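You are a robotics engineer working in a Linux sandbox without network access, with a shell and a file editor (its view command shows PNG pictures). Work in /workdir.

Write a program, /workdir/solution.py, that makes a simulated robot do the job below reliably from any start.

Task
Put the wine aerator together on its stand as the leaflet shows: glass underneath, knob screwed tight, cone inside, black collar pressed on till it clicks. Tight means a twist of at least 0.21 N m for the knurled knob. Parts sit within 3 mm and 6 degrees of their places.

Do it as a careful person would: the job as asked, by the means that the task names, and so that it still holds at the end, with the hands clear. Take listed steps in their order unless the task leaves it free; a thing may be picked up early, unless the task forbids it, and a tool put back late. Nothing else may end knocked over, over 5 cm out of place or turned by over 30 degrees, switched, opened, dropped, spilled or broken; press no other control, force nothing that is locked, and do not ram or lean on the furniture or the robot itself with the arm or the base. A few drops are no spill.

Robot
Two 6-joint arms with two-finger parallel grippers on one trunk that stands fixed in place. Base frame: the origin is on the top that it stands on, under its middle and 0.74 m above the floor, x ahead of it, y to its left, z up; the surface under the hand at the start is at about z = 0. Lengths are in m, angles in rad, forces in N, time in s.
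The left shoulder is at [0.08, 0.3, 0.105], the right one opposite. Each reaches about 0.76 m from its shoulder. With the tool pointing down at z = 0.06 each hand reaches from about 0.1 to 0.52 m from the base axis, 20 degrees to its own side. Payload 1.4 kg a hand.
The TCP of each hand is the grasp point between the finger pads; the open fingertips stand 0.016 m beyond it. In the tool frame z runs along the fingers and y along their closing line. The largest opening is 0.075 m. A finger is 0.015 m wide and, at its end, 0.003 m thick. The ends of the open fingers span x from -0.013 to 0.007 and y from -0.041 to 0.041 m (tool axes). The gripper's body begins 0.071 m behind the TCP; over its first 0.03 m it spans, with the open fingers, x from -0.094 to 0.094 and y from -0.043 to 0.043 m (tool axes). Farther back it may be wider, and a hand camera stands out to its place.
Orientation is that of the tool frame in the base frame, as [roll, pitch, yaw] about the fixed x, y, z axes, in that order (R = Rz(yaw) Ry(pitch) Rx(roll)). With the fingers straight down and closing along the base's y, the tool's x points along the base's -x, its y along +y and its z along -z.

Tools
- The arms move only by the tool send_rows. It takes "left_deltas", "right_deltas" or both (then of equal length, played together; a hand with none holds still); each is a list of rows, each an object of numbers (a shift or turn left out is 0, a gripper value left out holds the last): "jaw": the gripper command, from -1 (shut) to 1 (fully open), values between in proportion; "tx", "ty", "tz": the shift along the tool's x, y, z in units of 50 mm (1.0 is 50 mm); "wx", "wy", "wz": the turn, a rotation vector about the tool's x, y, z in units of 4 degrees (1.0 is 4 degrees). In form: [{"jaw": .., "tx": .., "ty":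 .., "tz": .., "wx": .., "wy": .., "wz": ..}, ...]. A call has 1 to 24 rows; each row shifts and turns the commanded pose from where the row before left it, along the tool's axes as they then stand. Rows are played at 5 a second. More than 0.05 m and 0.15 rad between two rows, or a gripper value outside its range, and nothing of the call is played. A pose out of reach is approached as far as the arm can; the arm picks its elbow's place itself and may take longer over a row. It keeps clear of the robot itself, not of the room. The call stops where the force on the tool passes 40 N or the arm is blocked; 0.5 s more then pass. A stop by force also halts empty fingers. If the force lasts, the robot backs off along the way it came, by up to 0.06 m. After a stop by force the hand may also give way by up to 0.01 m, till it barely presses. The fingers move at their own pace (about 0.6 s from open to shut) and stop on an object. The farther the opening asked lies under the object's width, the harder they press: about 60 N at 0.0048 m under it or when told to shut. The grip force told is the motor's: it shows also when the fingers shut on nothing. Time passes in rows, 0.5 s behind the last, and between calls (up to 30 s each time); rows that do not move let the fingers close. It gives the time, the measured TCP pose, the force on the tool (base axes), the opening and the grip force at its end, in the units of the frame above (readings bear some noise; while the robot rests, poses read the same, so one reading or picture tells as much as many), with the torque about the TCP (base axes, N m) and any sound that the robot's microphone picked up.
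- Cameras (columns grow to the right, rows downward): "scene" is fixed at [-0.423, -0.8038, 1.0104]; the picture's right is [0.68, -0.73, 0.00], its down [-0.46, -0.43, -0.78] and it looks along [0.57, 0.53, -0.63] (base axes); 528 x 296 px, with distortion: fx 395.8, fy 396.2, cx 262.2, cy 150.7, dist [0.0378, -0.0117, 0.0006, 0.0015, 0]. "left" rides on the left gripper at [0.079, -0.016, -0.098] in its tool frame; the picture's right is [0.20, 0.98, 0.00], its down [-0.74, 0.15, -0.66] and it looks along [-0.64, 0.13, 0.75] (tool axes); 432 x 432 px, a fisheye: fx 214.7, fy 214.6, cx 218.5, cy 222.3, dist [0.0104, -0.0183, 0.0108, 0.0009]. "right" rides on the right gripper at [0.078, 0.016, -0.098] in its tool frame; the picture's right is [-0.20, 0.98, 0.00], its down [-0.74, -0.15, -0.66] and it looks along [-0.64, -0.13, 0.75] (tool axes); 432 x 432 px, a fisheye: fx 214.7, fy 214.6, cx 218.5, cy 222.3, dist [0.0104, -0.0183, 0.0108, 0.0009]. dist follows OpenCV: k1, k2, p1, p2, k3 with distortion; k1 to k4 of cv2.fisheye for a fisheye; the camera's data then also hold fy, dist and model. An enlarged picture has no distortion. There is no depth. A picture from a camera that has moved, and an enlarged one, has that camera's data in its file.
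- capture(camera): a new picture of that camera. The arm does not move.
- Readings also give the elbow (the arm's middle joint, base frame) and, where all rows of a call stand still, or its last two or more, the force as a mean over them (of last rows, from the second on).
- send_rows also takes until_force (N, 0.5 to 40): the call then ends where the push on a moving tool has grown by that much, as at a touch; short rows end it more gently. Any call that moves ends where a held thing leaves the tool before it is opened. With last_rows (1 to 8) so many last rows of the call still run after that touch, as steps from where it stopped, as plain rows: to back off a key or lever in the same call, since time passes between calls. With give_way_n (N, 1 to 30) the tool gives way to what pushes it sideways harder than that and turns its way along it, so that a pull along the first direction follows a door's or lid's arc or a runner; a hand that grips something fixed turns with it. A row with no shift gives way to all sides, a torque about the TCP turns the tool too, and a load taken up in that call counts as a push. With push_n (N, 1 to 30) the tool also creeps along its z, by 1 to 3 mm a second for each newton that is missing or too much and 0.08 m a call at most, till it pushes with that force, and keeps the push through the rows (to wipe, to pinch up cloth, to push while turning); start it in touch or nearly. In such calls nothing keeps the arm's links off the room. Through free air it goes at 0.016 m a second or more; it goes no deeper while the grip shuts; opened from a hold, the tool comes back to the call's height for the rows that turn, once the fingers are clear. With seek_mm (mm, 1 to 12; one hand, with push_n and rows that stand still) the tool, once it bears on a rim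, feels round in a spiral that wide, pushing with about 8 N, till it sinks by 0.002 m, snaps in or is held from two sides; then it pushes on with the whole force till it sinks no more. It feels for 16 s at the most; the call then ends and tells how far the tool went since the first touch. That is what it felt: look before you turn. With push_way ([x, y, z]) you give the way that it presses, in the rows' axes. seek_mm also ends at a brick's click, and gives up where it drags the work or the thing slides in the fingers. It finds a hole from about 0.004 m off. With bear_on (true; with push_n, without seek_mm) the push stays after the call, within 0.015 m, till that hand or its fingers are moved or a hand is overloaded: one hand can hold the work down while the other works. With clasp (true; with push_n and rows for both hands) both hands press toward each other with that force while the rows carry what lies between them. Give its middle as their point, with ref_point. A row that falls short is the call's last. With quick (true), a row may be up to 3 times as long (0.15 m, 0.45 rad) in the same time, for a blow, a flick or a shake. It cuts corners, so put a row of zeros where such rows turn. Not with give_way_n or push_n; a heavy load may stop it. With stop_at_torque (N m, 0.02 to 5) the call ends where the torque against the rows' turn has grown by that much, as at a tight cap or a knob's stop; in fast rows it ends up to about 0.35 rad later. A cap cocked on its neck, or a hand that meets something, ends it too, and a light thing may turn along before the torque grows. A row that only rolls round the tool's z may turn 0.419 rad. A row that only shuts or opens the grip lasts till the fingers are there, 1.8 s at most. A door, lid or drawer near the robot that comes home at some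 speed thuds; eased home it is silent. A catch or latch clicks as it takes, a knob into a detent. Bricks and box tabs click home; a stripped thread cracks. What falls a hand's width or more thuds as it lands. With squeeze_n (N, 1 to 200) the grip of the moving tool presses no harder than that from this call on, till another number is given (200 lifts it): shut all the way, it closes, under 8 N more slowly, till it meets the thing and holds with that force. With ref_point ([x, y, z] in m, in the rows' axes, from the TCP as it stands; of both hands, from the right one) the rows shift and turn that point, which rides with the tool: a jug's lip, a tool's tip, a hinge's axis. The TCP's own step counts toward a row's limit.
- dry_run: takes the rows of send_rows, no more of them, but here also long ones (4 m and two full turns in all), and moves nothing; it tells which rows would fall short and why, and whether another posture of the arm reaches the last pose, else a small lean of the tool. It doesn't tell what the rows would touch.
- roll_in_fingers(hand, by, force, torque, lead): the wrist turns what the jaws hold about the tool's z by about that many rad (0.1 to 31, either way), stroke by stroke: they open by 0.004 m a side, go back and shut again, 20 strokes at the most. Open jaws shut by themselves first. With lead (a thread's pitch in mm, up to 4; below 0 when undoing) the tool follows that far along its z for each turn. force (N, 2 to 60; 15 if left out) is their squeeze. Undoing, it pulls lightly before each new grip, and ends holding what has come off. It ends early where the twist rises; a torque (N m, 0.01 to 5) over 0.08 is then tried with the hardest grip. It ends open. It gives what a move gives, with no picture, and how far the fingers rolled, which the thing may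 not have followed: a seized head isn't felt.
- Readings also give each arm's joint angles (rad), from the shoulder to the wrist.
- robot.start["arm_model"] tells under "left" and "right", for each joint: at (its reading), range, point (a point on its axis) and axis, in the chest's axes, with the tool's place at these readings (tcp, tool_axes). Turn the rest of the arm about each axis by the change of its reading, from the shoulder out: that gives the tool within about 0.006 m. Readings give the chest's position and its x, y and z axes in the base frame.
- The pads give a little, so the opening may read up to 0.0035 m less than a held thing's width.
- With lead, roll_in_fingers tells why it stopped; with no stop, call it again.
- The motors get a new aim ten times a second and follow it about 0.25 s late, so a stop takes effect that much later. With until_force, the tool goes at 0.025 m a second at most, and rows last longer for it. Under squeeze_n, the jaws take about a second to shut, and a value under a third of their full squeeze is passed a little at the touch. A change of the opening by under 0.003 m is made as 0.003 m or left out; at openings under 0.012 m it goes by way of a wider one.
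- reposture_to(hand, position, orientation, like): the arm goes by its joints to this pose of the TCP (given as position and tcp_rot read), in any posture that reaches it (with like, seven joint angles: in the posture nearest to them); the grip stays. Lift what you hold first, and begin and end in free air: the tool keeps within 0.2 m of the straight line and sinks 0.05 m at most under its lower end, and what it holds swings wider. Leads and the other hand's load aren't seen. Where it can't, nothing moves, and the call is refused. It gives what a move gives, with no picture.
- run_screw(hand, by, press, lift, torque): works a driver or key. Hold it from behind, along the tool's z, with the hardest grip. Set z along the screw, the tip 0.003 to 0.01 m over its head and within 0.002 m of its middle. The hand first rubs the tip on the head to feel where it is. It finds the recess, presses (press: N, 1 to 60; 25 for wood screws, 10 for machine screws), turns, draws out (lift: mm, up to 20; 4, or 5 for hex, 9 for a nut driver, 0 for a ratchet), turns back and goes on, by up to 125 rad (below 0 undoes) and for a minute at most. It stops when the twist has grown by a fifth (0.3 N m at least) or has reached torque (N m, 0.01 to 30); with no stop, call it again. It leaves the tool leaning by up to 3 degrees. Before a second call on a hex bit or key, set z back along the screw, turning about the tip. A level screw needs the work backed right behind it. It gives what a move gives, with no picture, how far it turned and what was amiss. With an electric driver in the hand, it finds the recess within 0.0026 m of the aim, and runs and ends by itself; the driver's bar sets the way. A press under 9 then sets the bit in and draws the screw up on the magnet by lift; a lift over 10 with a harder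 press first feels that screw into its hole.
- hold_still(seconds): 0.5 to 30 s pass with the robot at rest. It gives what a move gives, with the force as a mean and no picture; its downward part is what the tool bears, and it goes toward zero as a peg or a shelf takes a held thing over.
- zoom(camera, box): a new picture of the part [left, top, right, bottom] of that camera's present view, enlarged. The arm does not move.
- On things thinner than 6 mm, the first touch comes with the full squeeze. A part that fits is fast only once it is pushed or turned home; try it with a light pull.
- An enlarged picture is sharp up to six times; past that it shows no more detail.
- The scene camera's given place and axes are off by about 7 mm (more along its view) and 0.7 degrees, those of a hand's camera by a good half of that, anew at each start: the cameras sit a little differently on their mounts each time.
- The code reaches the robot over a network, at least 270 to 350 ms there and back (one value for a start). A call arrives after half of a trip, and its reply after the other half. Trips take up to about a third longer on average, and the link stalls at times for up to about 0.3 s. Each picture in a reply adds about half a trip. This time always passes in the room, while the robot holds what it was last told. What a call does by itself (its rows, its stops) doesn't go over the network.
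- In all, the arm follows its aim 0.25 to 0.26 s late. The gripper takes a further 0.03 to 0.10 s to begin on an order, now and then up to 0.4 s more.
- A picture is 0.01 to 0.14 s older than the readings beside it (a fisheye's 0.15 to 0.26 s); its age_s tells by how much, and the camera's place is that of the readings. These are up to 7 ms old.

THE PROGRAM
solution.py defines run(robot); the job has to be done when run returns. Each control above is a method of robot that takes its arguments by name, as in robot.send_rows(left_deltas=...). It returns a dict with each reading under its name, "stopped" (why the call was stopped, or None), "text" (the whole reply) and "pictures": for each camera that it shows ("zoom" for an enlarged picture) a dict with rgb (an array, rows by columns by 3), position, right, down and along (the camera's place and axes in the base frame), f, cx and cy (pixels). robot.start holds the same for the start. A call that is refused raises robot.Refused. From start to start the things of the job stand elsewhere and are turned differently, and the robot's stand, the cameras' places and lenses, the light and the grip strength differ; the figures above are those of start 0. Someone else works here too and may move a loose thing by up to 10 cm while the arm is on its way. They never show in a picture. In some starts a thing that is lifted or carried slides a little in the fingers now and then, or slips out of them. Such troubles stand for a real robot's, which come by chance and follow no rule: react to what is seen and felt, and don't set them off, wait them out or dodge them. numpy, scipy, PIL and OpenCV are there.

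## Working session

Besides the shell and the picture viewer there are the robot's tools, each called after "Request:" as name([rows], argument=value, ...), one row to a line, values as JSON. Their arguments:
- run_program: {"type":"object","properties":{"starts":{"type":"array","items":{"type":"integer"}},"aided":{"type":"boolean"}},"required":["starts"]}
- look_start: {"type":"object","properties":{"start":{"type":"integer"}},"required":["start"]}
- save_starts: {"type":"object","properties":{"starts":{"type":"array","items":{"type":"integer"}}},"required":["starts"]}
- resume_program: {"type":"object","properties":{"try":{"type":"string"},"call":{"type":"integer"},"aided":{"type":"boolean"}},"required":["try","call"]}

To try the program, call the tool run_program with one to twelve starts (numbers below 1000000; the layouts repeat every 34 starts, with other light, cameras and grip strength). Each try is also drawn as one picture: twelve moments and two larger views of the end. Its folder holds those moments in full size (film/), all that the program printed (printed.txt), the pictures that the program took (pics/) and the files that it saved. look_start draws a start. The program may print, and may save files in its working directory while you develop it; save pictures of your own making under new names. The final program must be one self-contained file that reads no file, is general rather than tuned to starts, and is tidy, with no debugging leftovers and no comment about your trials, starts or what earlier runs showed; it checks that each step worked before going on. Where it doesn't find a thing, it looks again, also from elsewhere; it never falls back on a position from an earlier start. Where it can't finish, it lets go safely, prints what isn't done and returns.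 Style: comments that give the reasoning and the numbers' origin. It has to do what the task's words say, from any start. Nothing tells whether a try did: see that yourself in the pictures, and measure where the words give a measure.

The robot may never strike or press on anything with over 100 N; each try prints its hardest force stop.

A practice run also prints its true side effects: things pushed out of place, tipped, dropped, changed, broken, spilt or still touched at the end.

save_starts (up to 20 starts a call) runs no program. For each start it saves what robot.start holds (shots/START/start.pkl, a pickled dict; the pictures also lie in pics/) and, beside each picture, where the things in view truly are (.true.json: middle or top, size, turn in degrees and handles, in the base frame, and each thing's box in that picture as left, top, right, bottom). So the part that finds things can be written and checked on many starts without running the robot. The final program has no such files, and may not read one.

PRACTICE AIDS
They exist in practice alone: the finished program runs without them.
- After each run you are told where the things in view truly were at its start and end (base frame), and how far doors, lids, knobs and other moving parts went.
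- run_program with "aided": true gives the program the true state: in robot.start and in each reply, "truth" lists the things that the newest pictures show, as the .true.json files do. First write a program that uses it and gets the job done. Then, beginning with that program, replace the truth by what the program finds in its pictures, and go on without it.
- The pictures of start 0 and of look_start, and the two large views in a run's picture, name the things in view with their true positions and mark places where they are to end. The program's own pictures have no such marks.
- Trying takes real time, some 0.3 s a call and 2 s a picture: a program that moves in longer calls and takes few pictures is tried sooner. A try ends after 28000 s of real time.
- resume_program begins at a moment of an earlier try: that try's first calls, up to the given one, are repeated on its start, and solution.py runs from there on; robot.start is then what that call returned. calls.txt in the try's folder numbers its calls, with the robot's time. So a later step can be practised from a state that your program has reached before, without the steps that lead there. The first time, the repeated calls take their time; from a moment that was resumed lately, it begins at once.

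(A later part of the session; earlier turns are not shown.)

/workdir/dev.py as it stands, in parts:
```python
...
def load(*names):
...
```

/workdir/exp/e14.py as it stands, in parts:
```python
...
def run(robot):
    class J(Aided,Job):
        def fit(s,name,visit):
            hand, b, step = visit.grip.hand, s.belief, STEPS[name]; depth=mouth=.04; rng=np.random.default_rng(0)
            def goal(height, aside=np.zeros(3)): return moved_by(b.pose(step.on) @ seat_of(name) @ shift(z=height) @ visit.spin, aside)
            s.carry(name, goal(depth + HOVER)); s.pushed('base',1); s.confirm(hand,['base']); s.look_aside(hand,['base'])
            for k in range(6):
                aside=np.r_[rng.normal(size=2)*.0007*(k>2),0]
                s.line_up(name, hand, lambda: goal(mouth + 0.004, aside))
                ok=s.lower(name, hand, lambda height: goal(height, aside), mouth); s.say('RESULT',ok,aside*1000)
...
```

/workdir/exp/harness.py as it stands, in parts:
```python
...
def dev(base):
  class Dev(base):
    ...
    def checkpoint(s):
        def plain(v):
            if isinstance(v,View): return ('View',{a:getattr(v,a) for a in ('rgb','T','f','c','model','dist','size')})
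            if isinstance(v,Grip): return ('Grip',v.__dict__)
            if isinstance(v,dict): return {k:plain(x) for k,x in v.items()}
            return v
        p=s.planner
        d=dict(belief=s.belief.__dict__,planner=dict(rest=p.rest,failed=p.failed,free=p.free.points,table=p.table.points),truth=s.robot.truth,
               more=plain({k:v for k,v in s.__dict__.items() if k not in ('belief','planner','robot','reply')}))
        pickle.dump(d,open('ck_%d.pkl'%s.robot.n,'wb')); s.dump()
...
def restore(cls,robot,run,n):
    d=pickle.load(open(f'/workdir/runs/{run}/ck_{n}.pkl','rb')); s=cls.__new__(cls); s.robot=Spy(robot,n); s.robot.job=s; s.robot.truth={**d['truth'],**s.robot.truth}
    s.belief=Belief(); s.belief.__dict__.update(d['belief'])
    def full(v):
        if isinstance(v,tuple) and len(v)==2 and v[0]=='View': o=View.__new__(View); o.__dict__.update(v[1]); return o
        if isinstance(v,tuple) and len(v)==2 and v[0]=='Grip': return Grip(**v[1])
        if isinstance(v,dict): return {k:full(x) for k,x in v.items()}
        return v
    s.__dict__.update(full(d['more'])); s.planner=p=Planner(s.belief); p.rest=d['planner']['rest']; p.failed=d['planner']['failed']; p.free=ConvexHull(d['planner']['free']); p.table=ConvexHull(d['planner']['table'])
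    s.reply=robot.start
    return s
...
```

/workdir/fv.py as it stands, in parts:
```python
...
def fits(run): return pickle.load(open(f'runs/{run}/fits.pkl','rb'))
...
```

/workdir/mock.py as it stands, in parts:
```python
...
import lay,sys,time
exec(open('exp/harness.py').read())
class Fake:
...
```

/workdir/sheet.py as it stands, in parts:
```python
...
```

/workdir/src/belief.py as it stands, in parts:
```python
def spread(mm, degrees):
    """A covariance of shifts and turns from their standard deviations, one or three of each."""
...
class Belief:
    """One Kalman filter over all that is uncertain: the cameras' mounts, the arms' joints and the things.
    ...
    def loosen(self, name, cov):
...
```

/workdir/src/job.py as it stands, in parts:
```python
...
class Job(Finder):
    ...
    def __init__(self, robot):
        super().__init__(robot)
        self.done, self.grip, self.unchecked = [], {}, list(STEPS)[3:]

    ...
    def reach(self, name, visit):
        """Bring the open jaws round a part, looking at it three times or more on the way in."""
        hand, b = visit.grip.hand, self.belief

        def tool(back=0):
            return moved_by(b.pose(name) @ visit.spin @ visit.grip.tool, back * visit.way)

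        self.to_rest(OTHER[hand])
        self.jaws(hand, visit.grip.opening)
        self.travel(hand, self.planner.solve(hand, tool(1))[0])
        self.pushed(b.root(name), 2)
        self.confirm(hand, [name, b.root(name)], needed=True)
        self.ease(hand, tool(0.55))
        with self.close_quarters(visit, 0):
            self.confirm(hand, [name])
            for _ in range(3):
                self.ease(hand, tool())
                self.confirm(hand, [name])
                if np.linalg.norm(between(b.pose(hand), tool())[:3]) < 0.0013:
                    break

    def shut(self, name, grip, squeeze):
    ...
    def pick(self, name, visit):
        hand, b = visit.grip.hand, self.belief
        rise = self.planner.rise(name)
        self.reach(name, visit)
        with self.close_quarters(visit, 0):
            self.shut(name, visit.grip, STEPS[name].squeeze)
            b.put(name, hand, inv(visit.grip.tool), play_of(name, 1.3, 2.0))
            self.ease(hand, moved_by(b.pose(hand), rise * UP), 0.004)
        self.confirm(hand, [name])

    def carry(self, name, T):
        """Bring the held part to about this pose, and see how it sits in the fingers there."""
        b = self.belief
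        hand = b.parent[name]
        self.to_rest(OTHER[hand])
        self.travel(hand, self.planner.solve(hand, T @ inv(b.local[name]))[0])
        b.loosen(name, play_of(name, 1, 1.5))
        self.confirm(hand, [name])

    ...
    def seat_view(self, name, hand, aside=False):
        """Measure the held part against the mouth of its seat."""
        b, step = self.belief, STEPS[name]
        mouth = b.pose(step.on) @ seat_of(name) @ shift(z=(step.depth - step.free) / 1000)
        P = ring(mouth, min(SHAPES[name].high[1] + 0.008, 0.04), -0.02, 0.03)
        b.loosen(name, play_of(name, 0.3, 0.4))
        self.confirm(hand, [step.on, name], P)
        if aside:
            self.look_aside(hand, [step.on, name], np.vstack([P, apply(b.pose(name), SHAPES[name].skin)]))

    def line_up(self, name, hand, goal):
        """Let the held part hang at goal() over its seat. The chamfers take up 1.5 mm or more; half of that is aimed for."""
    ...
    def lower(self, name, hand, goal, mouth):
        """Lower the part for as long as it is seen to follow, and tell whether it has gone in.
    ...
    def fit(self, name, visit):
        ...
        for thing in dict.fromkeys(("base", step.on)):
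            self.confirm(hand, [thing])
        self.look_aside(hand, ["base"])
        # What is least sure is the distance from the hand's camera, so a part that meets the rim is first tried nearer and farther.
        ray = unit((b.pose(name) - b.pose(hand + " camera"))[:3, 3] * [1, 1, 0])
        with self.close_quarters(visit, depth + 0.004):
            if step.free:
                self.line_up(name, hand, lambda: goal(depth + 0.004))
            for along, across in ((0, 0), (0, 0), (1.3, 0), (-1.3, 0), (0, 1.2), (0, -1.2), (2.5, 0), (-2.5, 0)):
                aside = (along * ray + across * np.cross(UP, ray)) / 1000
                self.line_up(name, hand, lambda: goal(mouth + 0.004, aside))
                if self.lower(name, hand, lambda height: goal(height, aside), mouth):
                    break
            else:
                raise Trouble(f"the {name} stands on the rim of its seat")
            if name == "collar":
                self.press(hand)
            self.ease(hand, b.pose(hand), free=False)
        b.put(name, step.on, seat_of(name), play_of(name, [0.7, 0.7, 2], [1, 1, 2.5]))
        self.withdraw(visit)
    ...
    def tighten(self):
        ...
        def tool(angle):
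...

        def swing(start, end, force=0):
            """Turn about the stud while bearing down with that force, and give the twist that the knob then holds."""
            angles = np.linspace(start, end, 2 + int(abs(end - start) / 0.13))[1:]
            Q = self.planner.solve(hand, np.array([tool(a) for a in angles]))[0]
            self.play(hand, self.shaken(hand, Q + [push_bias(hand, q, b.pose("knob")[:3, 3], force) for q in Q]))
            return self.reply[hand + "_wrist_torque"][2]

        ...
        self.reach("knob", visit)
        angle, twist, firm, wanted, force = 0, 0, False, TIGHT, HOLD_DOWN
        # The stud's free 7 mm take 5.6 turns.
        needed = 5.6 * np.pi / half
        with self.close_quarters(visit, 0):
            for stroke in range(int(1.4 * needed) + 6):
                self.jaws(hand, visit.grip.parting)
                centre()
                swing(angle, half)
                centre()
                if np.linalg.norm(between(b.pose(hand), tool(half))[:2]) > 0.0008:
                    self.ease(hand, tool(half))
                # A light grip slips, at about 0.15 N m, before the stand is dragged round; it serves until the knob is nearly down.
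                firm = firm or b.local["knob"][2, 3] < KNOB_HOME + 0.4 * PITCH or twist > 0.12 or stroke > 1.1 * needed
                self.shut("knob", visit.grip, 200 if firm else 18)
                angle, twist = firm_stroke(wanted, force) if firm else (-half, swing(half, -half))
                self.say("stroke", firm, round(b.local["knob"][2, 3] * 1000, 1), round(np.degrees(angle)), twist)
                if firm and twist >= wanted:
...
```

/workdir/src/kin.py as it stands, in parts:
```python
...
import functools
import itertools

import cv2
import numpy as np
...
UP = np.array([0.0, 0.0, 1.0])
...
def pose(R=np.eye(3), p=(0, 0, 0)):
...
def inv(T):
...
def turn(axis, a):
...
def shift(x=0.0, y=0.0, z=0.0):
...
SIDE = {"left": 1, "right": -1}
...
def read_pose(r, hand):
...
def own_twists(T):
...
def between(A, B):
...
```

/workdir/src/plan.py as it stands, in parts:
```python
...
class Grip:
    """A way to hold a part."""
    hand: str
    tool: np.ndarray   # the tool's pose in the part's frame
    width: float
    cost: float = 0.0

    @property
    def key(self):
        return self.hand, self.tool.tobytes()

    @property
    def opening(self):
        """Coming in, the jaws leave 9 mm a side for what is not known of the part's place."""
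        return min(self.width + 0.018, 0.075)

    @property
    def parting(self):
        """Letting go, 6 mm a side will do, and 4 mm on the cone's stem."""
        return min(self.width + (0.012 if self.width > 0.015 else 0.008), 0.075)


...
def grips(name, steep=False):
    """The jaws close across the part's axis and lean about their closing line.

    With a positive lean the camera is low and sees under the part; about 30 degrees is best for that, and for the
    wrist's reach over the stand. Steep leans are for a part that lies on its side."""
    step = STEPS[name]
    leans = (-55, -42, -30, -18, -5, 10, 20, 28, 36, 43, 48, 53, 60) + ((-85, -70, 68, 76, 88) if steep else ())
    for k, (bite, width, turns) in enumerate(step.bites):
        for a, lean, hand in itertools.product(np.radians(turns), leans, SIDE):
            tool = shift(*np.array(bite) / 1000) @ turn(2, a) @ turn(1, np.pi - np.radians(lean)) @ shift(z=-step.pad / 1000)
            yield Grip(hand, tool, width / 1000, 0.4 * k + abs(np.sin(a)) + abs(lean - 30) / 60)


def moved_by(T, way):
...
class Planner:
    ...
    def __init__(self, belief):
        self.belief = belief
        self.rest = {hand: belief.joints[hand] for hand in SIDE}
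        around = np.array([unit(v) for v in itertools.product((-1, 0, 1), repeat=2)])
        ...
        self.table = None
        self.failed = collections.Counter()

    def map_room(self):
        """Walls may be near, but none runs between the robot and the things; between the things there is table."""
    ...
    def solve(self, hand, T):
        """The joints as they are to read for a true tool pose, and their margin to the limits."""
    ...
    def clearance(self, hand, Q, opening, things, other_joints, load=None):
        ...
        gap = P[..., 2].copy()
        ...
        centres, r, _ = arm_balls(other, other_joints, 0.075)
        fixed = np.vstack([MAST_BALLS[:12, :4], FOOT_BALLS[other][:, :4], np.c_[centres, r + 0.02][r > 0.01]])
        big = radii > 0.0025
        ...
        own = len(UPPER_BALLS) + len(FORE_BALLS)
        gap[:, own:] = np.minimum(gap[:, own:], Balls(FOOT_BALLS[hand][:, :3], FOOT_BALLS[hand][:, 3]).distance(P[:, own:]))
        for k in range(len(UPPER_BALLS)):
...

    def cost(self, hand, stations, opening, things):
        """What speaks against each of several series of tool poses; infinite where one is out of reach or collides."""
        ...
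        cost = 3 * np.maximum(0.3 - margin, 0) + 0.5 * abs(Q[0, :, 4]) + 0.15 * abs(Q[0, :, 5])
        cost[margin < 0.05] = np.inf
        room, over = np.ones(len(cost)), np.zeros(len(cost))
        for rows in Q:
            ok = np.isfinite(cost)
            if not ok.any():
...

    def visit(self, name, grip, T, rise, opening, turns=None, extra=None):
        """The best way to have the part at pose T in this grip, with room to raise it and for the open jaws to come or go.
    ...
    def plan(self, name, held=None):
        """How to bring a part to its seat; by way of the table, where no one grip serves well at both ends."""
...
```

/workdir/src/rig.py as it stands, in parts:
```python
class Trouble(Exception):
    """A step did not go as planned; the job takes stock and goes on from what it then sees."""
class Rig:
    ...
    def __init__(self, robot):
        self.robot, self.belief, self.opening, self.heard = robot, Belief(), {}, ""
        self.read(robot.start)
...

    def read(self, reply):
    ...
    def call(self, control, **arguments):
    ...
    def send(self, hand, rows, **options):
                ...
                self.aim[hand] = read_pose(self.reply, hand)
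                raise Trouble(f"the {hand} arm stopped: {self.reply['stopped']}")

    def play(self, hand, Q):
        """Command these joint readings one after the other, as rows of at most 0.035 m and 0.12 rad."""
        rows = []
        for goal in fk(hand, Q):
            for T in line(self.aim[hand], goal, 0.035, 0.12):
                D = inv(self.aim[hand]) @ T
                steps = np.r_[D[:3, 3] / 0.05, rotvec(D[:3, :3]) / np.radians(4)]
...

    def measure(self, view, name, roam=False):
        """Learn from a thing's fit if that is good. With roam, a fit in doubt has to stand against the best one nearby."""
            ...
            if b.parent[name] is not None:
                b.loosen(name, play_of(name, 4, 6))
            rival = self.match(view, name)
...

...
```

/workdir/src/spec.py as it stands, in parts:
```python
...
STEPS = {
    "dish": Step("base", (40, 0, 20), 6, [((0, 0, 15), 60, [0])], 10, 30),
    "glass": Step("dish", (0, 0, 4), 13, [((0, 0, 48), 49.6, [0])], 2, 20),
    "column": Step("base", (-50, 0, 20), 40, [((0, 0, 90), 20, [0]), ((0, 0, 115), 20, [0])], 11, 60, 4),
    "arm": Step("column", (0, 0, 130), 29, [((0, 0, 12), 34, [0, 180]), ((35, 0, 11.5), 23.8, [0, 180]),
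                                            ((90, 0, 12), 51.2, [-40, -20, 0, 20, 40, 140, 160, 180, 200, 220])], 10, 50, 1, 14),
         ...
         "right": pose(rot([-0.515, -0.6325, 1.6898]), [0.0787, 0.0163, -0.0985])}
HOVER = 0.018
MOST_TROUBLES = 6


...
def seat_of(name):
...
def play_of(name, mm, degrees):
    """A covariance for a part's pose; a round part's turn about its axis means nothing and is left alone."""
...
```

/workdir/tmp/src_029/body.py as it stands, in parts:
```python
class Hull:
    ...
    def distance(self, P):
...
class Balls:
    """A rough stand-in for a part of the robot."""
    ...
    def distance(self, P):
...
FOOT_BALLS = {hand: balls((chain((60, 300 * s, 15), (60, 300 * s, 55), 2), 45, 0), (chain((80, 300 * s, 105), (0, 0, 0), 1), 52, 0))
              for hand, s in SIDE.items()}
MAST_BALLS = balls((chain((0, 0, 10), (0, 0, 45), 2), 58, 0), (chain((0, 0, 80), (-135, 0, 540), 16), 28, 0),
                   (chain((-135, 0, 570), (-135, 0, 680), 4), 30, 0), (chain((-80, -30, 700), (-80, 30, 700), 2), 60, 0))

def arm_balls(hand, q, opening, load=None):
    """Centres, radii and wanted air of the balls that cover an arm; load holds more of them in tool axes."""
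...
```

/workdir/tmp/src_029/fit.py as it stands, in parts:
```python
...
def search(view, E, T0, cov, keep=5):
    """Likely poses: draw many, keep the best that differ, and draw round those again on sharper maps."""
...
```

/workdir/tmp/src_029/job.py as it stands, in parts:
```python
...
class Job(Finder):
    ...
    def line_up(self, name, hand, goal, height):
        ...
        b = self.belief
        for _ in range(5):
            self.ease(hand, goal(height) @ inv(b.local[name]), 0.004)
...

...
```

Request:
resume_program(try="030_start10", call=207, aided=true)

```text
start 10: the program ran to its end; ended at 593 s after 111 calls; force stops 0; side effects: aer column is still touched; picture: runs/036_start10/film.png
truly, at the start (base frame, m): slate base middle [0.232, 0.084, 0.03], turned 140.0 degrees; drip dish middle [0.597, 0.273, 0.009], turned -2.0 degrees; small tasting glass middle [0.342, -0.139, 0.037], turned -63.0 degrees; square column middle [0.261, 0.295, 0.01], turned 70.0 degrees; wooden arm middle [0.424, 0.229, 0.008], turned -174.0 degrees; aerator body middle [0.283, -0.077, 0.043], turned 0.0 degrees; spreader cone middle [-0.005, -0.179, 0.023], turned 23.0 degrees; sediment sieve middle [0.175, -0.097, 0.012], turned 138.0 degrees; knurled knob middle [0.477, 0.117, 0.011], turned 12.0 degrees; pouring collar middle [0.382, -0.003, 0.022], turned 139.0 degrees; wine aerator leaflet middle [0.658, -0.01, 0.133], turned -146.0 degrees
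truly, at the end (base frame, m): slate base middle [0.232, 0.084, 0.03], turned 140.0 degrees; drip dish middle [0.202, 0.109, 0.029], turned -31.0 degrees; small tasting glass middle [0.202, 0.109, 0.061], turned -30.0 degrees; square column middle [0.271, 0.051, 0.136], turned -43.0 degrees; wooden arm middle [0.424, 0.229, 0.008], turned -174.0 degrees; aerator body middle [0.283, -0.077, 0.043], turned 0.0 degrees; spreader cone middle [-0.005, -0.179, 0.023], turned 23.0 degrees; sediment sieve middle [0.175, -0.097, 0.012], turned 138.0 degrees; knurled knob middle [0.477, 0.117, 0.011], turned 12.0 degrees; pouring collar middle [0.382, -0.003, 0.022], turned 139.0 degrees; wine aerator leaflet middle [0.658, -0.01, 0.133], turned -146.0 degrees
318  592s cpu  17 down column 36.9 3 [ 0.9  0.5 36.6] [0.1 0.3 0.3]
318  592s cpu  17 RESULT False [-0.4363  0.0289  0.    ]
```

```bash
cd /workdir && for r in 035_start4 036_start10; do echo == $r; grep -E "down|RESULT|MOVED|Trouble" runs/$r/log.txt | cut -c1-120; done
```

```text
== 035_start4
181  272s cpu   5 down column 34.0 0 [ 0.6  0.1 38. ] [-0.6  0.1  0.4]
183  277s cpu   5 down column 38.0 1.5 [ 0.4  1.1 37.6] [0.2 0.4 0.4]
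185  282s cpu   6 down column 37.6 3 [ 0.5  1.  37.5] [0.1 0.1 0.6]
185  282s cpu   6 RESULT False [ 0. -0.  0.]
197  304s cpu   8 down column 34.0 0 [ 0.9 -0.5 37.8] [-0.6  0.1  0.6]
199  309s cpu   8 down column 37.8 1.5 [ 0.5  1.  37. ] [0.4 0.3 0.4]
201  314s cpu   9 down column 37.0 3 [ 0.4  0.6 37.7] [0.1 0.2 0.2]
201  314s cpu   9 RESULT False [0. 0. 0.]
215  340s cpu  11 down column 34.0 0 [ 1.2 -1.2 39. ] [-0.4  0.1  0.2]
217  345s cpu  11 down column 39.0 1.5 [ 0.4  0.7 37.9] [0.3 0.3 0.2]
219  350s cpu  12 down column 37.9 3 [ 0.4  0.7 37.9] [0.3 0.4 0.5]
219  350s cpu  12 RESULT False [-0.  0.  0.]
225  362s cpu  13 down column 34.0 0 [-0.5 -0.5 37.8] [-0.6  0.2  0.2]
227  366s cpu  13 down column 37.8 1.5 [-0.6  0.1 37.9] [-0.   0.3  0. ]
229  371s cpu  14 down column 37.9 3 [-0.6 -0.1 37.9] [0.1 0.3 0. ]
229  371s cpu  14 RESULT False [0.9128 0.663  0.    ]
239  389s cpu  16 down column 34.0 0 [ 1.9 -1.5 39.1] [-0.7 -0.1  0.5]
241  393s cpu  16 down column 39.1 1.5 [ 0.8  1.3 37.5] [0.4 0.4 0.6]
243  398s cpu  16 down column 37.5 3 [ 0.8  1.2 37.7] [0.3 0.3 0.7]
243  398s cpu  16 RESULT False [-0.4926 -0.8858  0.    ]
257  424s cpu  19 down column 34.0 0 [ 0.9 -0.2 37.6] [-0.3 -0.1  0.1]
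259  429s cpu  19 down column 37.6 1.5 [ 0.8  0.2 37.6] [ 0.1 -0.1  0.2]
261  434s cpu  20 down column 37.6 3 [ 0.8  0.2 37.7] [ 0.  -0.1  0.1]
261  434s cpu  20 RESULT False [-0.4363  0.0289  0.    ]
== 036_start10
236  418s cpu   4 down column 34.0 0 [ 1.3 -0.3 36.4] [-0.2 -0.4  0.4]
238  423s cpu   4 down column 36.4 1.5 [ 0.4  0.5 36.5] [ 0.2  0.1 -0. ]
240  428s cpu   5 down column 36.5 3 [ 0.5  0.4 36.5] [0.  0.1 0.1]
240  428s cpu   5 RESULT False [ 0. -0.  0.]
256  458s cpu   7 down column 34.0 0 [ 0.7 -0.7 37.4] [-0.4 -0.1  0.2]
258  463s cpu   7 down column 37.4 1.5 [ 0.5  0.5 36.6] [0.  0.2 0.3]
260  469s cpu   7 down column 36.6 3 [ 1.   0.2 36.1] [0.  0.1 0.5]
260  469s cpu   7 RESULT False [0. 0. 0.]
274  495s cpu  10 down column 34.0 0 [ 1.3 -0.  36.3] [-0.1 -0.4 -0. ]
276  500s cpu  10 down column 36.3 1.5 [ 0.5  0.4 36.6] [-0.1 -0.   0.2]
278  505s cpu  10 down column 36.6 3 [ 0.9  0.2 36.1] [0.  0.  0.3]
278  505s cpu  10 RESULT False [-0.  0.  0.]
294  536s cpu  13 down column 34.0 0 [ 1.1 -1.7 37.2] [-0.4 -0.5  0. ]
296  541s cpu  13 down column 37.2 1.5 [-0.4 -0.2 36.5] [-0.2  0.3  0.1]
298  547s cpu  14 down column 36.5 3 [-0.4 -0.2 36.5] [0.1 0.2 0.1]
298  547s cpu  14 RESULT False [0.9128 0.663  0.    ]
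304  559s cpu  15 down column 34.0 0 [ 1.8 -0.9 37.5] [-0.2 -0.4  0.2]
306  564s cpu  15 down column 37.5 1.5 [ 0.9  1.4 36.6] [0.2 0.  0.4]
308  570s cpu  15 down column 36.6 3 [ 1.   1.4 36.6] [0.1 0.1 0.3]
308  570s cpu  15 RESULT False [-0.4926 -0.8858  0.    ]
314  582s cpu  16 down column 34.0 0 [ 2.1 -1.2 37.3] [-0.3 -0.2  0.3]
316  587s cpu  17 down column 37.3 1.5 [ 0.5  0.4 36.9] [0.  0.1 0.2]
318  592s cpu  17 down column 36.9 3 [ 0.9  0.5 36.6] [0.1 0.3 0.3]
318  592s cpu  17 RESULT False [-0.4363  0.0289  0.    ]
```

```bash
cd /workdir && export OMP_NUM_THREADS=1; cat > t21.py <<'E'
from dev import *
for name in ('column','arm'):
  for s in range(12):
    F=pickle.load(open(f'runs/030_start{s}/fits.pkl','rb')); o=[]
    for f in F:
        h=f['parent'].get(name)
        if h in SIDE and f['name']==name and f['view']['camera']==h and f['things'][name][2,2]>.99:
            L=inv(f['things'][name])@f['hands'][h][0]; y=L[:3,1]
            wrap=lambda a:(a+45)%90-45
            yaw=lambda T:np.degrees(np.arctan2(T[1,0],T[0,0]))
            t=f['truth']
            o.append((wrap(np.degrees(np.arctan2(y[1],y[0]))),np.degrees(np.arcsin(y[2])),wrap(yaw(f['things'][name])-yaw(f['things']['base'])),wrap(t[name]['yaw']-t['base']['yaw']),np.degrees(np.arccos(-L[2,2]))))
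    o=np.array(o)
    if len(o): print(name,s,len(o),'lean %d'%o[-1,4],'tool in part yaw',o[:4,0].round(1),o[-4:,0].round(1),'tilt',o[-3:,1].round(1),'believed vs base',o[-4:,2].round(1),'true',o[-4:,3])
E
timeout 200 python t21.py
```

```text
column 0 10 lean 76 tool in part yaw [-1.9 -1.9 -1.   0.4] [0.5 0.4 0.4 0.3] tilt [0.2 0.2 0.2] believed vs base [-0.1 -0.1 -0.1 -0.2] true [0. 0. 0. 0.]
column 1 8 lean 60 tool in part yaw [-1.1  0.  -0.5 -0.5] [-0.9 -0.6 -0.6 -0.7] tilt [-0.2 -0.2 -0.2] believed vs base [-0.2  0.2  0.2  0.1] true [-2. -2. -2. -1.]
column 2 41 lean 77 tool in part yaw [1.3 1.4 1.3 1.2] [0.6 0.6 0.6 0.6] tilt [0.  0.  0.1] believed vs base [ 0.1  0.  -0.1 -0.1] true [0. 0. 0. 0.]
column 3 15 lean 55 tool in part yaw [0.1 0.1 0.1 0.1] [0.1 0.1 0.1 0.1] tilt [0.5 0.5 0.5] believed vs base [-0.  -0.1 -0.   0.1] true [0. 0. 0. 0.]
column 4 174 lean 77 tool in part yaw [-2.2 -2.2 -1.8 -1.2] [-2.1 -2.3 -2.  -2. ] tilt [0.1 0.2 0.1] believed vs base [-0.2  0.1 -0.  -0.4] true [-2. -2. -2. -2.]
column 5 19 lean 76 tool in part yaw [0.5 0.8 0.8 0.9] [0.8 0.8 0.7 0.6] tilt [0. 0. 0.] believed vs base [-0.3 -0.5 -0.4 -0.5] true [0. 0. 0. 0.]
column 6 9 lean 53 tool in part yaw [-2.8 -1.3 -0.8 -0.7] [-0.6 -0.6 -0.7 -0.6] tilt [-0.1 -0.1 -0. ] believed vs base [-0.   0.   0.2  0.3] true [0. 0. 0. 0.]
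column 7 17 lean 76 tool in part yaw [0.5 0.5 0.7 0.7] [0.3 0.3 0.3 0.3] tilt [0.1 0.  0. ] believed vs base [ 0.4  0.  -0.1  0.1] true [0. 0. 0. 0.]
column 8 11 lean 53 tool in part yaw [-1.  -0.7 -0.7 -0.7] [-1.2 -1.2 -1.2 -1.2] tilt [0.3 0.3 0.4] believed vs base [ 0.1  0.1  0.1 -0.2] true [-1. -1. -1. -1.]
column 9 8 lean 27 tool in part yaw [-3.1  0.   0.2  0.2] [0.1 0.1 0.1 0.1] tilt [0.2 0.2 0.1] believed vs base [0.2 0.3 0.2 0.1] true [1. 1. 1. 0.]
column 10 56 lean 68 tool in part yaw [-2.6 -2.9 -3.  -3. ] [-0.2 -0.1 -0.1 -0.1] tilt [0.5 0.4 0.3] believed vs base [-0.2 -0.  -0.  -0.1] true [0. 0. 0. 0.]
column 11 9 lean 75 tool in part yaw [ 0.1 -0.1 -0.1 -0.1] [-0.1 -0.1 -0.1 -0.1] tilt [0.1 0.2 0.2] believed vs base [ 0.1 -0.1 -0.1 -0.1] true [0. 0. 0. 0.]
arm 0 8 lean 20 tool in part yaw [ 0.   0.1 -0.   0.1] [ 0.   0.   0.  -0.1] tilt [-0. -0.  0.] believed vs base [-0.  -0.1 -0.   0. ] true [0. 0. 1. 0.]
arm 1 6 lean 27 tool in part yaw [20.  20.6 20.6 20.7] [20.6 20.7 20.7 20.7] tilt [-0.3 -0.3 -0.3] believed vs base [-0.2 -0.2 -0.2 -0.1] true [0. 0. 0. 0.]
arm 2 9 lean 35 tool in part yaw [-0.  -0.3 -0.   1.1] [0.8 0.7 0.6 0.6] tilt [-0.2 -0.2 -0.2] believed vs base [ 0.   0.1 -0.1 -0. ] true [0. 0. 0. 0.]
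arm 3 9 lean 42 tool in part yaw [-20.  -19.8 -19.8 -19.9] [-19.9 -19.9 -19.9 -19.9] tilt [0.2 0.1 0.1] believed vs base [-0.   0.3  0.   0. ] true [0. 0. 0. 0.]
arm 5 7 lean 29 tool in part yaw [-0.  -0.7 -0.6 -0.6] [-0.6 -0.6 -0.6 -0.6] tilt [0.2 0.3 0.4] believed vs base [-0.2 -0.1  0.  -0.1] true [-1.  0.  0. -1.]
arm 6 11 lean 35 tool in part yaw [ 0.  -0.1 -0.   0.6] [0.3 0.3 0.4 0.3] tilt [-0. -0. -0.] believed vs base [0.4 0.4 0.2 0.3] true [0. 0. 0. 0.]
arm 7 10 lean 29 tool in part yaw [-20.  -20.  -20.1 -20.2] [-20.2 -20.2 -20.2 -20.3] tilt [0.2 0.3 0.3] believed vs base [0.2 0.4 0.2 0.4] true [1. 1. 1. 1.]
arm 8 8 lean 35 tool in part yaw [-20.  -19.7 -19.9 -19.9] [-19.9 -19.9 -19.9 -19.9] tilt [0. 0. 0.] believed vs base [ 0.3 -0.1  0.2 -0.1] true [1. 0. 0. 0.]
arm 9 9 lean 27 tool in part yaw [ -0.    0.3 -40.  -40. ] [-39.7 -39.7 -39.6 -39.7] tilt [-0.1 -0.2 -0.2] believed vs base [0.2 0.2 0.  0. ] true [1. 1. 0. 0.]
arm 10 7 lean 27 tool in part yaw [-0.   0.4  0.2  0.1] [0.1 0.  0.  0.1] tilt [-0.4 -0.5 -0.5] believed vs base [-0.1 -0.  -0.2 -0.1] true [0. 0. 0. 0.]
arm 11 9 lean 36 tool in part yaw [ 0.  -0.2  0.  -0.2] [0.1 0.2 0.1 0.1] tilt [0.2 0.2 0.2] believed vs base [0.1 0.3 0.1 0.2] true [0. 0. 0. 0.]
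```

```bash
cd /workdir && cat > ed.py <<'E'
def sub(path,a,b,n=1):
    s=open(path).read(); assert s.count(a)==n,(path,a,s.count(a)); open(path,'w').write(s.replace(a,b))
E
python - <<'E'
from ed import sub
# --- guard model
sub('src/body.py','''def arm_balls(''','''def guard_distance(P):
    """How far points are from the arms' feet and shoulders, as large as the robot's own guard takes them to be."""
    P = np.stack([P[..., 0], abs(P[..., 1]) - 0.3, P[..., 2]], -1)
    foot = np.linalg.norm(np.maximum(abs(P - [0.055, 0, 0]) - [0.045, 0.11, 0.064], 0), axis=-1)
    return np.minimum(foot, np.linalg.norm(P - [0.08, 0, 0.105], axis=-1) - 0.066)


def arm_balls(''')
sub('src/plan.py','''np.vstack([MAST_BALLS[:12, :4], FOOT_BALLS[other][:, :4], np.c_[centres, r + 0.02][r > 0.01]])''','''np.vstack([MAST_BALLS[:12, :4] + [0, 0, 0, 0.004], np.c_[centres, r + 0.02][r > 0.01]])''')
sub('src/plan.py','''Balls(FOOT_BALLS[hand][:, :3], FOOT_BALLS[hand][:, 3]).distance(P[:, own:]))''','''guard_distance(P[:, own:]))''')
sub('src/plan.py','''        self.failed = collections.Counter()
''','''        self.failed = collections.Counter()
        self.barred = {hand: [] for hand in SIDE}
''')
sub('src/plan.py','''        cost[margin < 0.05] = np.inf
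''','''        cost[margin < 0.05] = np.inf
        for q in self.barred[hand]:
            cost += 5 * np.exp(-(((Q - q) / 0.5) ** 2).sum(-1)).max(0)
''')
sub('src/plan.py','''    width: float
    cost: float = 0.0
''','''    width: float
    cost: float
    bite: np.ndarray   # the point between the pads, in the part's frame
    turns: float       # how freely the part turns about its axis there, from 0 to 1

    def play(self, mm, degrees):
        """A covariance for the part's pose in the fingers. They centre it and square it up, but let it slide and swivel."""
        closing = self.tool[:3, 1]
        A = own_twists(pose(np.c_[np.cross(closing, UP), closing, UP], self.bite))
        return A @ spread(mm * np.array([1, 0.3, 1]), degrees * np.array([0.3, 1, self.turns])) @ A.T
''')
sub('src/plan.py','''            yield Grip(hand, tool, width / 1000, 0.4 * k + abs(np.sin(a)) + abs(lean - 30) / 60)''',
'''            turning = 0 if not step.ways else 1 if len(turns) > 2 else 0.05
            yield Grip(hand, tool, width / 1000, 0.4 * k + abs(np.sin(a)) + abs(lean - 30) / 60, np.array(bite) / 1000, turning)''')
sub('src/rig.py','''self.opening, self.heard = robot, Belief(), {}, ""''','''self.opening, self.grip, self.heard = robot, Belief(), {}, {}, ""''')
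sub('src/rig.py','''                raise Trouble(f"the {hand} arm stopped: {self.reply['stopped']}")
''','''                raise Trouble(f"the {hand} arm stopped: {self.reply['stopped']}")
            # The robot's own guard holds a row back without stopping the call. A few millimetres of tremble don't matter.
            short = re.search(r"would meet.*?short by ([.\\d]+) m", self.reply["text"])
            if short and float(short[1]) > 0.007:
                self.aim[hand] = read_pose(self.reply, hand)
                self.planner.barred[hand].append(self.belief.joints[hand])
                raise Trouble(f"the {hand} arm comes too near the robot itself")
''')
sub('src/kin.py','import itertools\n','import itertools\nimport re\n')
sub('src/rig.py','''    def measure(self, view''','''    def jolted(self, name, mm, degrees):
        """Allow that a part has shifted in the fingers or in its seat."""
        grip = self.grip.get(self.belief.parent[name])
        self.belief.loosen(name, grip.play(mm, degrees) if grip else play_of(name, mm, degrees))

    def measure(self, view''')
sub('src/rig.py','b.loosen(name, play_of(name, 4, 6))','self.jolted(name, 4, 6)')
sub('src/job.py','self.done, self.grip, self.unchecked = [], {}, list(STEPS)[3:]','self.done, self.unchecked = [], list(STEPS)[3:]')
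sub('src/job.py','play_of(name, 1.3, 2.0))','visit.grip.play(1.5, 2.5))')
sub('src/job.py','b.loosen(name, play_of(name, 1, 1.5))','self.jolted(name, 1, 1.5)')
sub('src/job.py','b.loosen(name, play_of(name, 0.3, 0.4))','self.jolted(name, 0.3, 0.4)')
sub('src/job.py','''        def goal(height, aside=np.zeros(3)):
            return moved_by(b.pose(step.on) @ seat_of(name) @ shift(z=height) @ visit.spin, aside)
''','''        def goal(height, aside=np.zeros(3), degrees=0):
            return moved_by(b.pose(step.on) @ seat_of(name) @ shift(z=height) @ visit.spin @ turn(2, np.radians(degrees)), aside)
''')
sub('src/job.py','''            for along, across in ((0, 0), (0, 0), (1.3, 0), (-1.3, 0), (0, 1.2), (0, -1.2), (2.5, 0), (-2.5, 0)):
                aside = (along * ray + across * np.cross(UP, ray)) / 1000
                self.line_up(name, hand, lambda: goal(mouth + 0.004, aside))
                if self.lower(name, hand, lambda height: goal(height, aside), mouth):''','''            for along, across, degrees in PECKS:
                aside = (along * ray + across * np.cross(UP, ray)) / 1000
                self.line_up(name, hand, lambda: goal(mouth + 0.004, aside, degrees))
                if self.lower(name, hand, lambda height: goal(height, aside, degrees), mouth):''')
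sub('src/spec.py','HOVER = 0.018\n','HOVER = 0.018\nPECKS = ((0, 0, 0), (0, 0, 0), (-1.3, 0, 1.3), (1.3, 0, -1.3), (0, 1.2, 1.3), (0, -1.2, -1.3), (-2.5, 0, 0), (2.5, 0, 0))\n')
sub('src/job.py','''        def swing(start, end, force=0):
            """Turn about the stud while bearing down with that force, and give the twist that the knob then holds."""
            angles = np.linspace(start, end, 2 + int(abs(end - start) / 0.13))[1:]
            Q = self.planner.solve(hand, np.array([tool(a) for a in angles]))[0]
''','''        def swing(start, end, force=0, lift=0):
            """Turn about the stud while bearing down with that force, and give the twist that the knob then holds."""
            poses = [moved_by(tool(a), lift * UP) for a in np.linspace(start, end, 2 + int(abs(end - start) / 0.13))]
            Q = self.planner.solve(hand, np.array([*poses, tool(end)] if lift else poses[1:]))[0]
''')
sub('src/job.py','''                swing(angle, half)
''','''                # The fingertips are only 5 mm over the wooden arm, so they go back over it 6 mm higher.
                swing(angle, half, lift=0.006)
''')
sub('src/job.py','''                if np.linalg.norm(between(b.pose(hand), tool())[:3]) < 0.0013:
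                    break
''','''                miss = np.linalg.norm(between(b.pose(hand), tool())[:3])
                if miss < 0.0013:
                    break
            if miss > 0.005:
                self.planner.barred[hand].append(b.joints[hand])
                raise Trouble(f"the {hand} hand does not get round the {name}")
''')
sub('exp/harness.py',"failed=p.failed,","failed=p.failed,barred=p.barred,")
sub('exp/harness.py',"p.failed=d['planner']['failed'];","p.failed=d['planner']['failed']; p.barred=d['planner'].get('barred',p.barred);")
sub('exp/harness.py',"return Grip(**v[1])","return Grip(**{'bite':np.zeros(3),'turns':0,**v[1]})")
sub('exp/e14.py','range(6)','range(5)')
E
export OMP_NUM_THREADS=1 OPENBLAS_NUM_THREADS=1; ./mk.sh exp/util.py exp/harness.py exp/e14.py; (timeout 500 python t9.py $(seq 0 16) > tmp/t9a.txt 2>&1 &  timeout 500 python t9.py $(seq 17 33) > tmp/t9b.txt 2>&1; wait); cat tmp/t9a.txt tmp/t9b.txt | cut -c1-230
```

```text
 0 rest 90(47) 0(46) | l+10 1.4 | r+28 0.7 | l+76 5.2 | l+48r 6.7 | r+36 0.9 | (l+36 100 2.3) | l+36 0.5 | r+36 1.0 | r+36 1.3 | l+43 0.7 12s
 1 rest 15(34) -15(60) | RESCUE sieve | ~r+28 4.5 | r+10 1.4 | r+48 3.5 | ^l+88 16.2 | l+60 5.0 | r+28r 8.6 | l+48 1.5 | (l+53 59 3.6) | l+48 1.1 | l+48 1.0 | l+48 1.4 | l+48 1.5 12s
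 2 rest 90(33) 30(27) | l+10 1.4 | r+28 0.7 | l+76 3.9 | ~l+10b 4.7 | r+36b 1.1 | l+36 0.5 | (l+36 100 2.3) | r+36 1.2 | l+43 0.8 | ~r-30 5.8 | r+36 0.6 | r+43 0.7 16s
 3 rest 0(60) 0(55) | l+10 1.1 | r+28 0.8 | ~l+76 11.0 | l+53 7.2 | r+43r 3.9 | l+28 1.2 | (r+36 100 2.3) | l+36 0.8 | l+43 0.9 | r+36 0.6 | r+36 2.2 14s
 4 rest 0(60) 90(44) | l+10 1.1 | l+28 0.7 | l+68 6.9 | l+28m 4.0 | l+28 0.5 | (l+36 100 2.3) | r+36 0.7 | l+36 0.7 | r+36 0.7 | r+43 1.5 15s
 5 rest -15(36) 90(44) | l+10 1.2 | r+36 0.7 | l+76 4.5 | l-30b 4.9 | r+28 0.5 | (r+36 100 2.2) | l+36 0.5 | r+36 1.0 | r+36 0.8 | l+43 0.7 16s
 6 rest 0(35) 0(66) | l+10 1.1 | l+36 0.7 | l+76 4.3 | ~l+28b 5.9 | r+36b 1.3 | r+36 0.5 | (r+36 100 2.3) | r+28 1.8 | l+36 0.9 | r+36 1.7 | l+43 1.0 18s
 7 rest 90(37) 0(62) | l-18 3.6 | r+28 0.9 | l+76 5.6 | l+28r 4.8 | r+28 0.5 | (r+36 100 2.4) | r+36 1.3 | l+36 0.4 | r+36 1.9 | r+36 0.8 17s
 8 rest 0(63) 90(41) | l+10 1.1 | r+28 0.6 | l+53 5.7 | l+36r 5.1 | l+28 0.5 | (r+36 100 2.3) | r+36 0.5 | l+36 0.5 | r+36 0.6 | r+36 0.8 16s
 9 rest 15(30) -30(63) | r+10 1.1 | l+43 2.0 | ~l+88 10.5 | r+53 7.0 | ~r+20b 7.3 | r+28r 5.3 | r+28 1.0 | (r+27 100 3.2) | ~r-5 6.8 | l+60 1.4 | r+36 1.8 | r+36 1.4 | r+36 1.6 19s
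10 rest 90(51) 15(34) | l-18 5.2 | r+28 0.7 | ^l+76 13.0 | l+36 1.9 | l+28b 0.7 | l+28 0.5 | (r+36 100 2.3) | r+36 0.9 | ~r+10 5.6 | r+36 0.6 | r+36 0.6 | r+43 1.6 15s
11 rest 90(36) 0(50) | l+10 1.9 | r+36 1.2 | l+76 4.8 | ~l+10b 5.8 | r+43b 2.2 | r+28 0.6 | (r+27 100 2.5) | r+36 1.9 | r+36 1.6 | l+43 0.8 | r+43 0.7 14s
12 rest 90(60) 30(32) | l-18 3.5 | l+28 0.7 | l-55 7.6 | l+28b 2.0 | l+28 1.6 | (r+53 100 2.7) | l+36 2.0 | l+36 0.5 | l+36 1.6 | l-42 7.3 12s
13 rest 90(47) 15(42) | l+10 2.4 | r+28 0.7 | l+76 6.3 | l+28b 1.2 | r+36 0.5 | (l+36 100 2.4) | l+36 0.5 | l+43 0.7 | r+36 1.3 | r+43 1.3 16s
14 rest 90(36) 0(57) | l+10 1.3 | l+48 1.1 | r-55 5.0 | r+28b 1.7 | l+36 1.1 | (r+36 100 2.3) | r+28 1.4 | r+36 1.1 | r+36 2.1 | l+43 0.7 12s
15 rest 15(43) 90(53) | l-18 3.9 | l+36 0.8 | l+76 4.1 | r+36b 2.4 | r+28 0.5 | (r+36 100 2.3) | l+53 1.4 | r+28 1.2 | l+48 1.0 | r+36 1.5 14s
16 rest 90(46) 45(31) | l+10 1.1 | r+28 0.8 | l+53 5.1 | l+20r 8.4 | r+36 0.4 | (l+36 100 2.3) | l+36 0.5 | r+36 0.6 | l+36 0.6 | l+48 0.8 17s
17 rest 15(38) 0(71) | r+10 1.1 | l+28 0.6 | l+76 4.5 | l+43r 5.3 | l+28 0.7 | (l+36 100 2.3) | r+36 2.1 | r+36 2.4 | r+36 1.4 | r+36 2.8 11s
18 rest 15(35) -60(49) | r+10 2.2 | r+36 0.7 | r+53 4.3 | r+28r 6.6 | r+36 0.6 | (r+43 100 2.5) | r+36 0.5 | r+36 0.5 | ~l+43 4.5 | r+36 0.6 | r+43 1.0 13s
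19 rest 15(34) -45(68) | r+10 2.0 | r+28 1.5 | l+88 4.3 | ~r+10b 5.2 | l+43b 1.7 | r+36 1.4 | (l+53 100 2.7) | l+60 2.2 | r+36 2.1 | r+36 2.2 | r+36 2.6 13s
20 rest 0(36) 90(51) | l+10 1.2 | l+36 0.9 | l+76 4.1 | r+28r 3.6 | l+36 0.4 | (l+36 100 2.4) | l+43 0.7 | r+36 1.0 | r+36 1.5 | r+36 1.6 11s
21 rest 0(36) 90(42) | r+10 1.5 | r+28 0.7 | l+76 4.8 | l+28b 4.5 | l+36 0.5 | (r+36 100 2.3) | l+36 0.5 | r+36 0.6 | r+36 3.1 | r+43 1.4 11s
22 rest 0(59) 90(41) | l+10 1.1 | l+28 1.0 | l+53 5.1 | ~l+20b 5.3 | l+28b 1.3 | r+28 0.8 | (l+36 100 2.4) | r+36 0.6 | r+36 0.6 | r+36 1.6 | r+43 0.7 22s
23 rest 90(35) -15(53) | l-18 4.3 | r+28 1.5 | l+76 4.1 | r+43m 3.2 | l+36 0.5 | (r+36 100 2.2) | r+28 1.3 | l+53 1.1 | l+48 1.5 | r+36 0.9 10s
24 rest 90(43) 0(29) | l+10 1.2 | l+28 0.7 | l+60 5.0 | r+43r 5.0 | r+48 0.9 | (l+36 100 2.3) | l+43 1.4 | l+36 0.5 | l+36 0.6 | r+48 1.8 12s
25 rest 90(47) 45(29) | l+10 2.0 | l+28 0.7 | l+76 4.6 | l+36b 2.1 | r+36 0.4 | (l+36 100 2.2) | r+36 1.2 | r+36 0.5 | r+43 0.9 | l+43 0.6 13s
26 rest 0(35) 90(51) | l+10 1.2 | r+36 1.4 | r-55 6.4 | l+36b 2.7 | r+28 0.6 | (r+36 100 2.5) | l+36 0.6 | r+36 1.0 | r+36 0.6 | r+43 1.0 20s
27 rest 90(44) 15(46) | l+10 1.1 | r+28 0.6 | l+76 4.1 | ~l-5b 4.8 | r+28b 0.5 | r+36 0.8 | (l+36 100 2.3) | l+36 0.6 | r+36 0.4 | l+36 0.6 | r+43 2.4 24s
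28 rest 90(48) 0(45) | r+10 1.4 | r+28 1.8 | l+76 4.9 | l+28b 2.2 | l+36 0.4 | (l+36 100 2.3) | r+36 0.7 | r+36 0.5 | l+36 0.7 | ~r-5 4.5 | l+43 0.7 13s
29 rest -15(67) 15(34) | l+10 1.9 | l+28 1.5 | ~l+68 11.5 | r+88 6.1 | l+43r 6.1 | r+43 0.7 | (r+36 100 2.4) | r+48 0.9 | l+36 2.1 | r+48 1.6 | r+48 0.9 16s
30 rest 15(34) -15(60) | r+10 1.4 | l+28 0.7 | l+76 4.2 | ~l+10b 5.3 | l+28b 1.6 | l+36 0.5 | (l+36 100 2.3) | l+43 1.0 | l+53 1.0 | l+48 1.0 | r+43 3.5 20s
31 rest 0(63) 0(58) | l+10 1.1 | r+28 2.0 | l+76 4.7 | l+48b 2.9 | r+28 1.1 | (l+36 100 2.3) | l+36 0.8 | r+36 0.6 | l+36 0.7 | l+43 0.9 13s
32 rest -15(59) 90(36) | l+10 1.4 | r+28 0.7 | l+76 6.8 | l+28m 4.0 | l+28 0.5 | (r+36 100 2.3) | l+36 0.6 | l+36 0.4 | l+43 0.9 | l+43 0.7 14s
33 rest 90(54) 15(45) | l+10 1.8 | l+28 0.8 | l+76 6.6 | l+28m 3.8 | r+36 0.4 | (r+43 100 2.5) | r+43 1.9 | r+43 0.6 | l+36 0.7 | l+36 0.9 21s
```

Request:
resume_program(try="030_start4", call=151, aided=true)

```text
start 4: the program ran to its end; ended at 445 s after 105 calls; force stops 0; side effects: aer column is still touched; picture: runs/037_start4/film.png
truly, at the start (base frame, m): slate base middle [0.199, -0.025, 0.03], turned -18.0 degrees; drip dish middle [0.427, 0.238, 0.009], turned 130.0 degrees; small tasting glass middle [0.364, 0.045, 0.037], turned 154.0 degrees; square column middle [0.154, 0.219, 0.01], turned 107.0 degrees; wooden arm middle [0.259, 0.234, 0.008], turned -99.0 degrees; aerator body middle [0.438, -0.174, 0.043], turned -66.0 degrees; spreader cone middle [0.293, -0.184, 0.023], turned -3.0 degrees; sediment sieve middle [0.572, -0.2, 0.012], turned 13.0 degrees; knurled knob middle [0.379, 0.116, 0.011], turned 64.0 degrees; pouring collar middle [0.359, -0.077, 0.022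], turned -157.0 degrees; wine aerator leaflet middle [0.636, 0.292, 0.133], turned -98.0 degrees
truly, at the end (base frame, m): slate base middle [0.199, -0.025, 0.03], turned -18.0 degrees; drip dish middle [0.238, -0.038, 0.029], turned 73.0 degrees; small tasting glass middle [0.24, -0.04, 0.061], turned 132.0 degrees; square column middle [0.152, -0.01, 0.1], turned -108.0 degrees; wooden arm middle [0.259, 0.234, 0.008], turned -99.0 degrees; aerator body middle [0.438, -0.174, 0.043], turned -66.0 degrees; spreader cone middle [0.293, -0.184, 0.023], turned -3.0 degrees; sediment sieve middle [0.572, -0.2, 0.012], turned 13.0 degrees; knurled knob middle [0.379, 0.116, 0.011], turned 64.0 degrees; pouring collar middle [0.359, -0.077, 0.022], turned -157.0 degrees
256  444s cpu  26 down column -0.5 0 [0.3 0.1 0.4] [0.1 0.1 0. ]
256  444s cpu  26 RESULT True [-0.4926 -0.8858  0.    ]
```

```bash
cd /workdir && for r in 037_start4; do echo == $r; grep -E "down|RESULT|MOVED|Trouble" runs/$r/log.txt | cut -c1-120; done
```

```text
== 037_start4
178  268s cpu   6 down column 34.0 0 [ 0.3 -0.5 35.3] [-0.2  0.2 -0. ]
180  273s cpu   7 down column 21.3 0 [ 0.2 -0.2 21.3] [ 0.1  0.1 -0. ]
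182  279s cpu   7 down column 7.3 0 [-0.  -0.   6.6] [0.3 0.3 0.1]
184  284s cpu   8 down column -0.5 0 [-0.  -0.5  0.2] [-0.   0.1 -0.1]
184  284s cpu   8 RESULT True [ 0. -0.  0.]
196  308s cpu  11 down column 34.0 0 [ 0.2 -0.7 35.2] [-0.3 -0.1 -0.1]
198  313s cpu  11 down column 21.2 0 [ 0.4 -0.2 21.7] [-0.  -0.  -0.1]
200  319s cpu  12 down column 7.7 0 [ 0.1 -0.3  8.6] [-0.1  0.1 -0.1]
202  324s cpu  12 down column -0.5 0 [-0.1 -0.5  0.2] [ 0.   0.3 -0.1]
202  324s cpu  12 RESULT True [0. 0. 0.]
212  344s cpu  15 down column 34.0 0 [ 0.3 -0.6 34.4] [-0.4 -0.  -0.2]
214  349s cpu  15 down column 20.4 0 [ 0.3 -0.4 21.1] [-0.1 -0.  -0. ]
216  355s cpu  16 down column 7.1 0 [-0.1 -0.6  7.1] [0.1 0.3 0. ]
218  360s cpu  16 down column -0.5 0 [-0.1 -0.7  0.1] [-0.2  0.1 -0.1]
218  360s cpu  16 RESULT True [-0.  0.  0.]
230  383s cpu  19 down column 34.0 0 [-0.5 -1.  35.9] [-0.6  0.  -0.2]
232  388s cpu  20 down column 35.9 1.5 [-0.6 -1.  35. ] [-0.2  0.  -0.3]
234  393s cpu  20 down column 21.0 0 [-0.6 -1.1 22.1] [-0.3  0.  -0.2]
236  399s cpu  21 down column 8.1 0 [-0.9 -1.2  9.7] [-0.1  0.1 -0.1]
238  404s cpu  21 down column -0.5 0 [-0.9 -1.6  0.3] [-0.4  0.  -0.3]
238  404s cpu  21 RESULT True [0.9128 0.663  0.    ]
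248  423s cpu  24 down column 34.0 0 [ 1.4 -0.9 37. ] [-0.5 -0.1  0. ]
250  428s cpu  24 down column 37.0 1.5 [ 0.6  0.6 33.5] [ 0.2  0.2 -0. ]
252  434s cpu  25 down column 19.5 0 [ 0.5  0.5 18.8] [0.1 0.1 0.1]
254  440s cpu  25 down column 4.8 0 [0.4 0.2 4.9] [ 0.2  0.1 -0. ]
256  444s cpu  26 down column -0.5 0 [0.3 0.1 0.4] [0.1 0.1 0. ]
256  444s cpu  26 RESULT True [-0.4926 -0.8858  0.    ]
```

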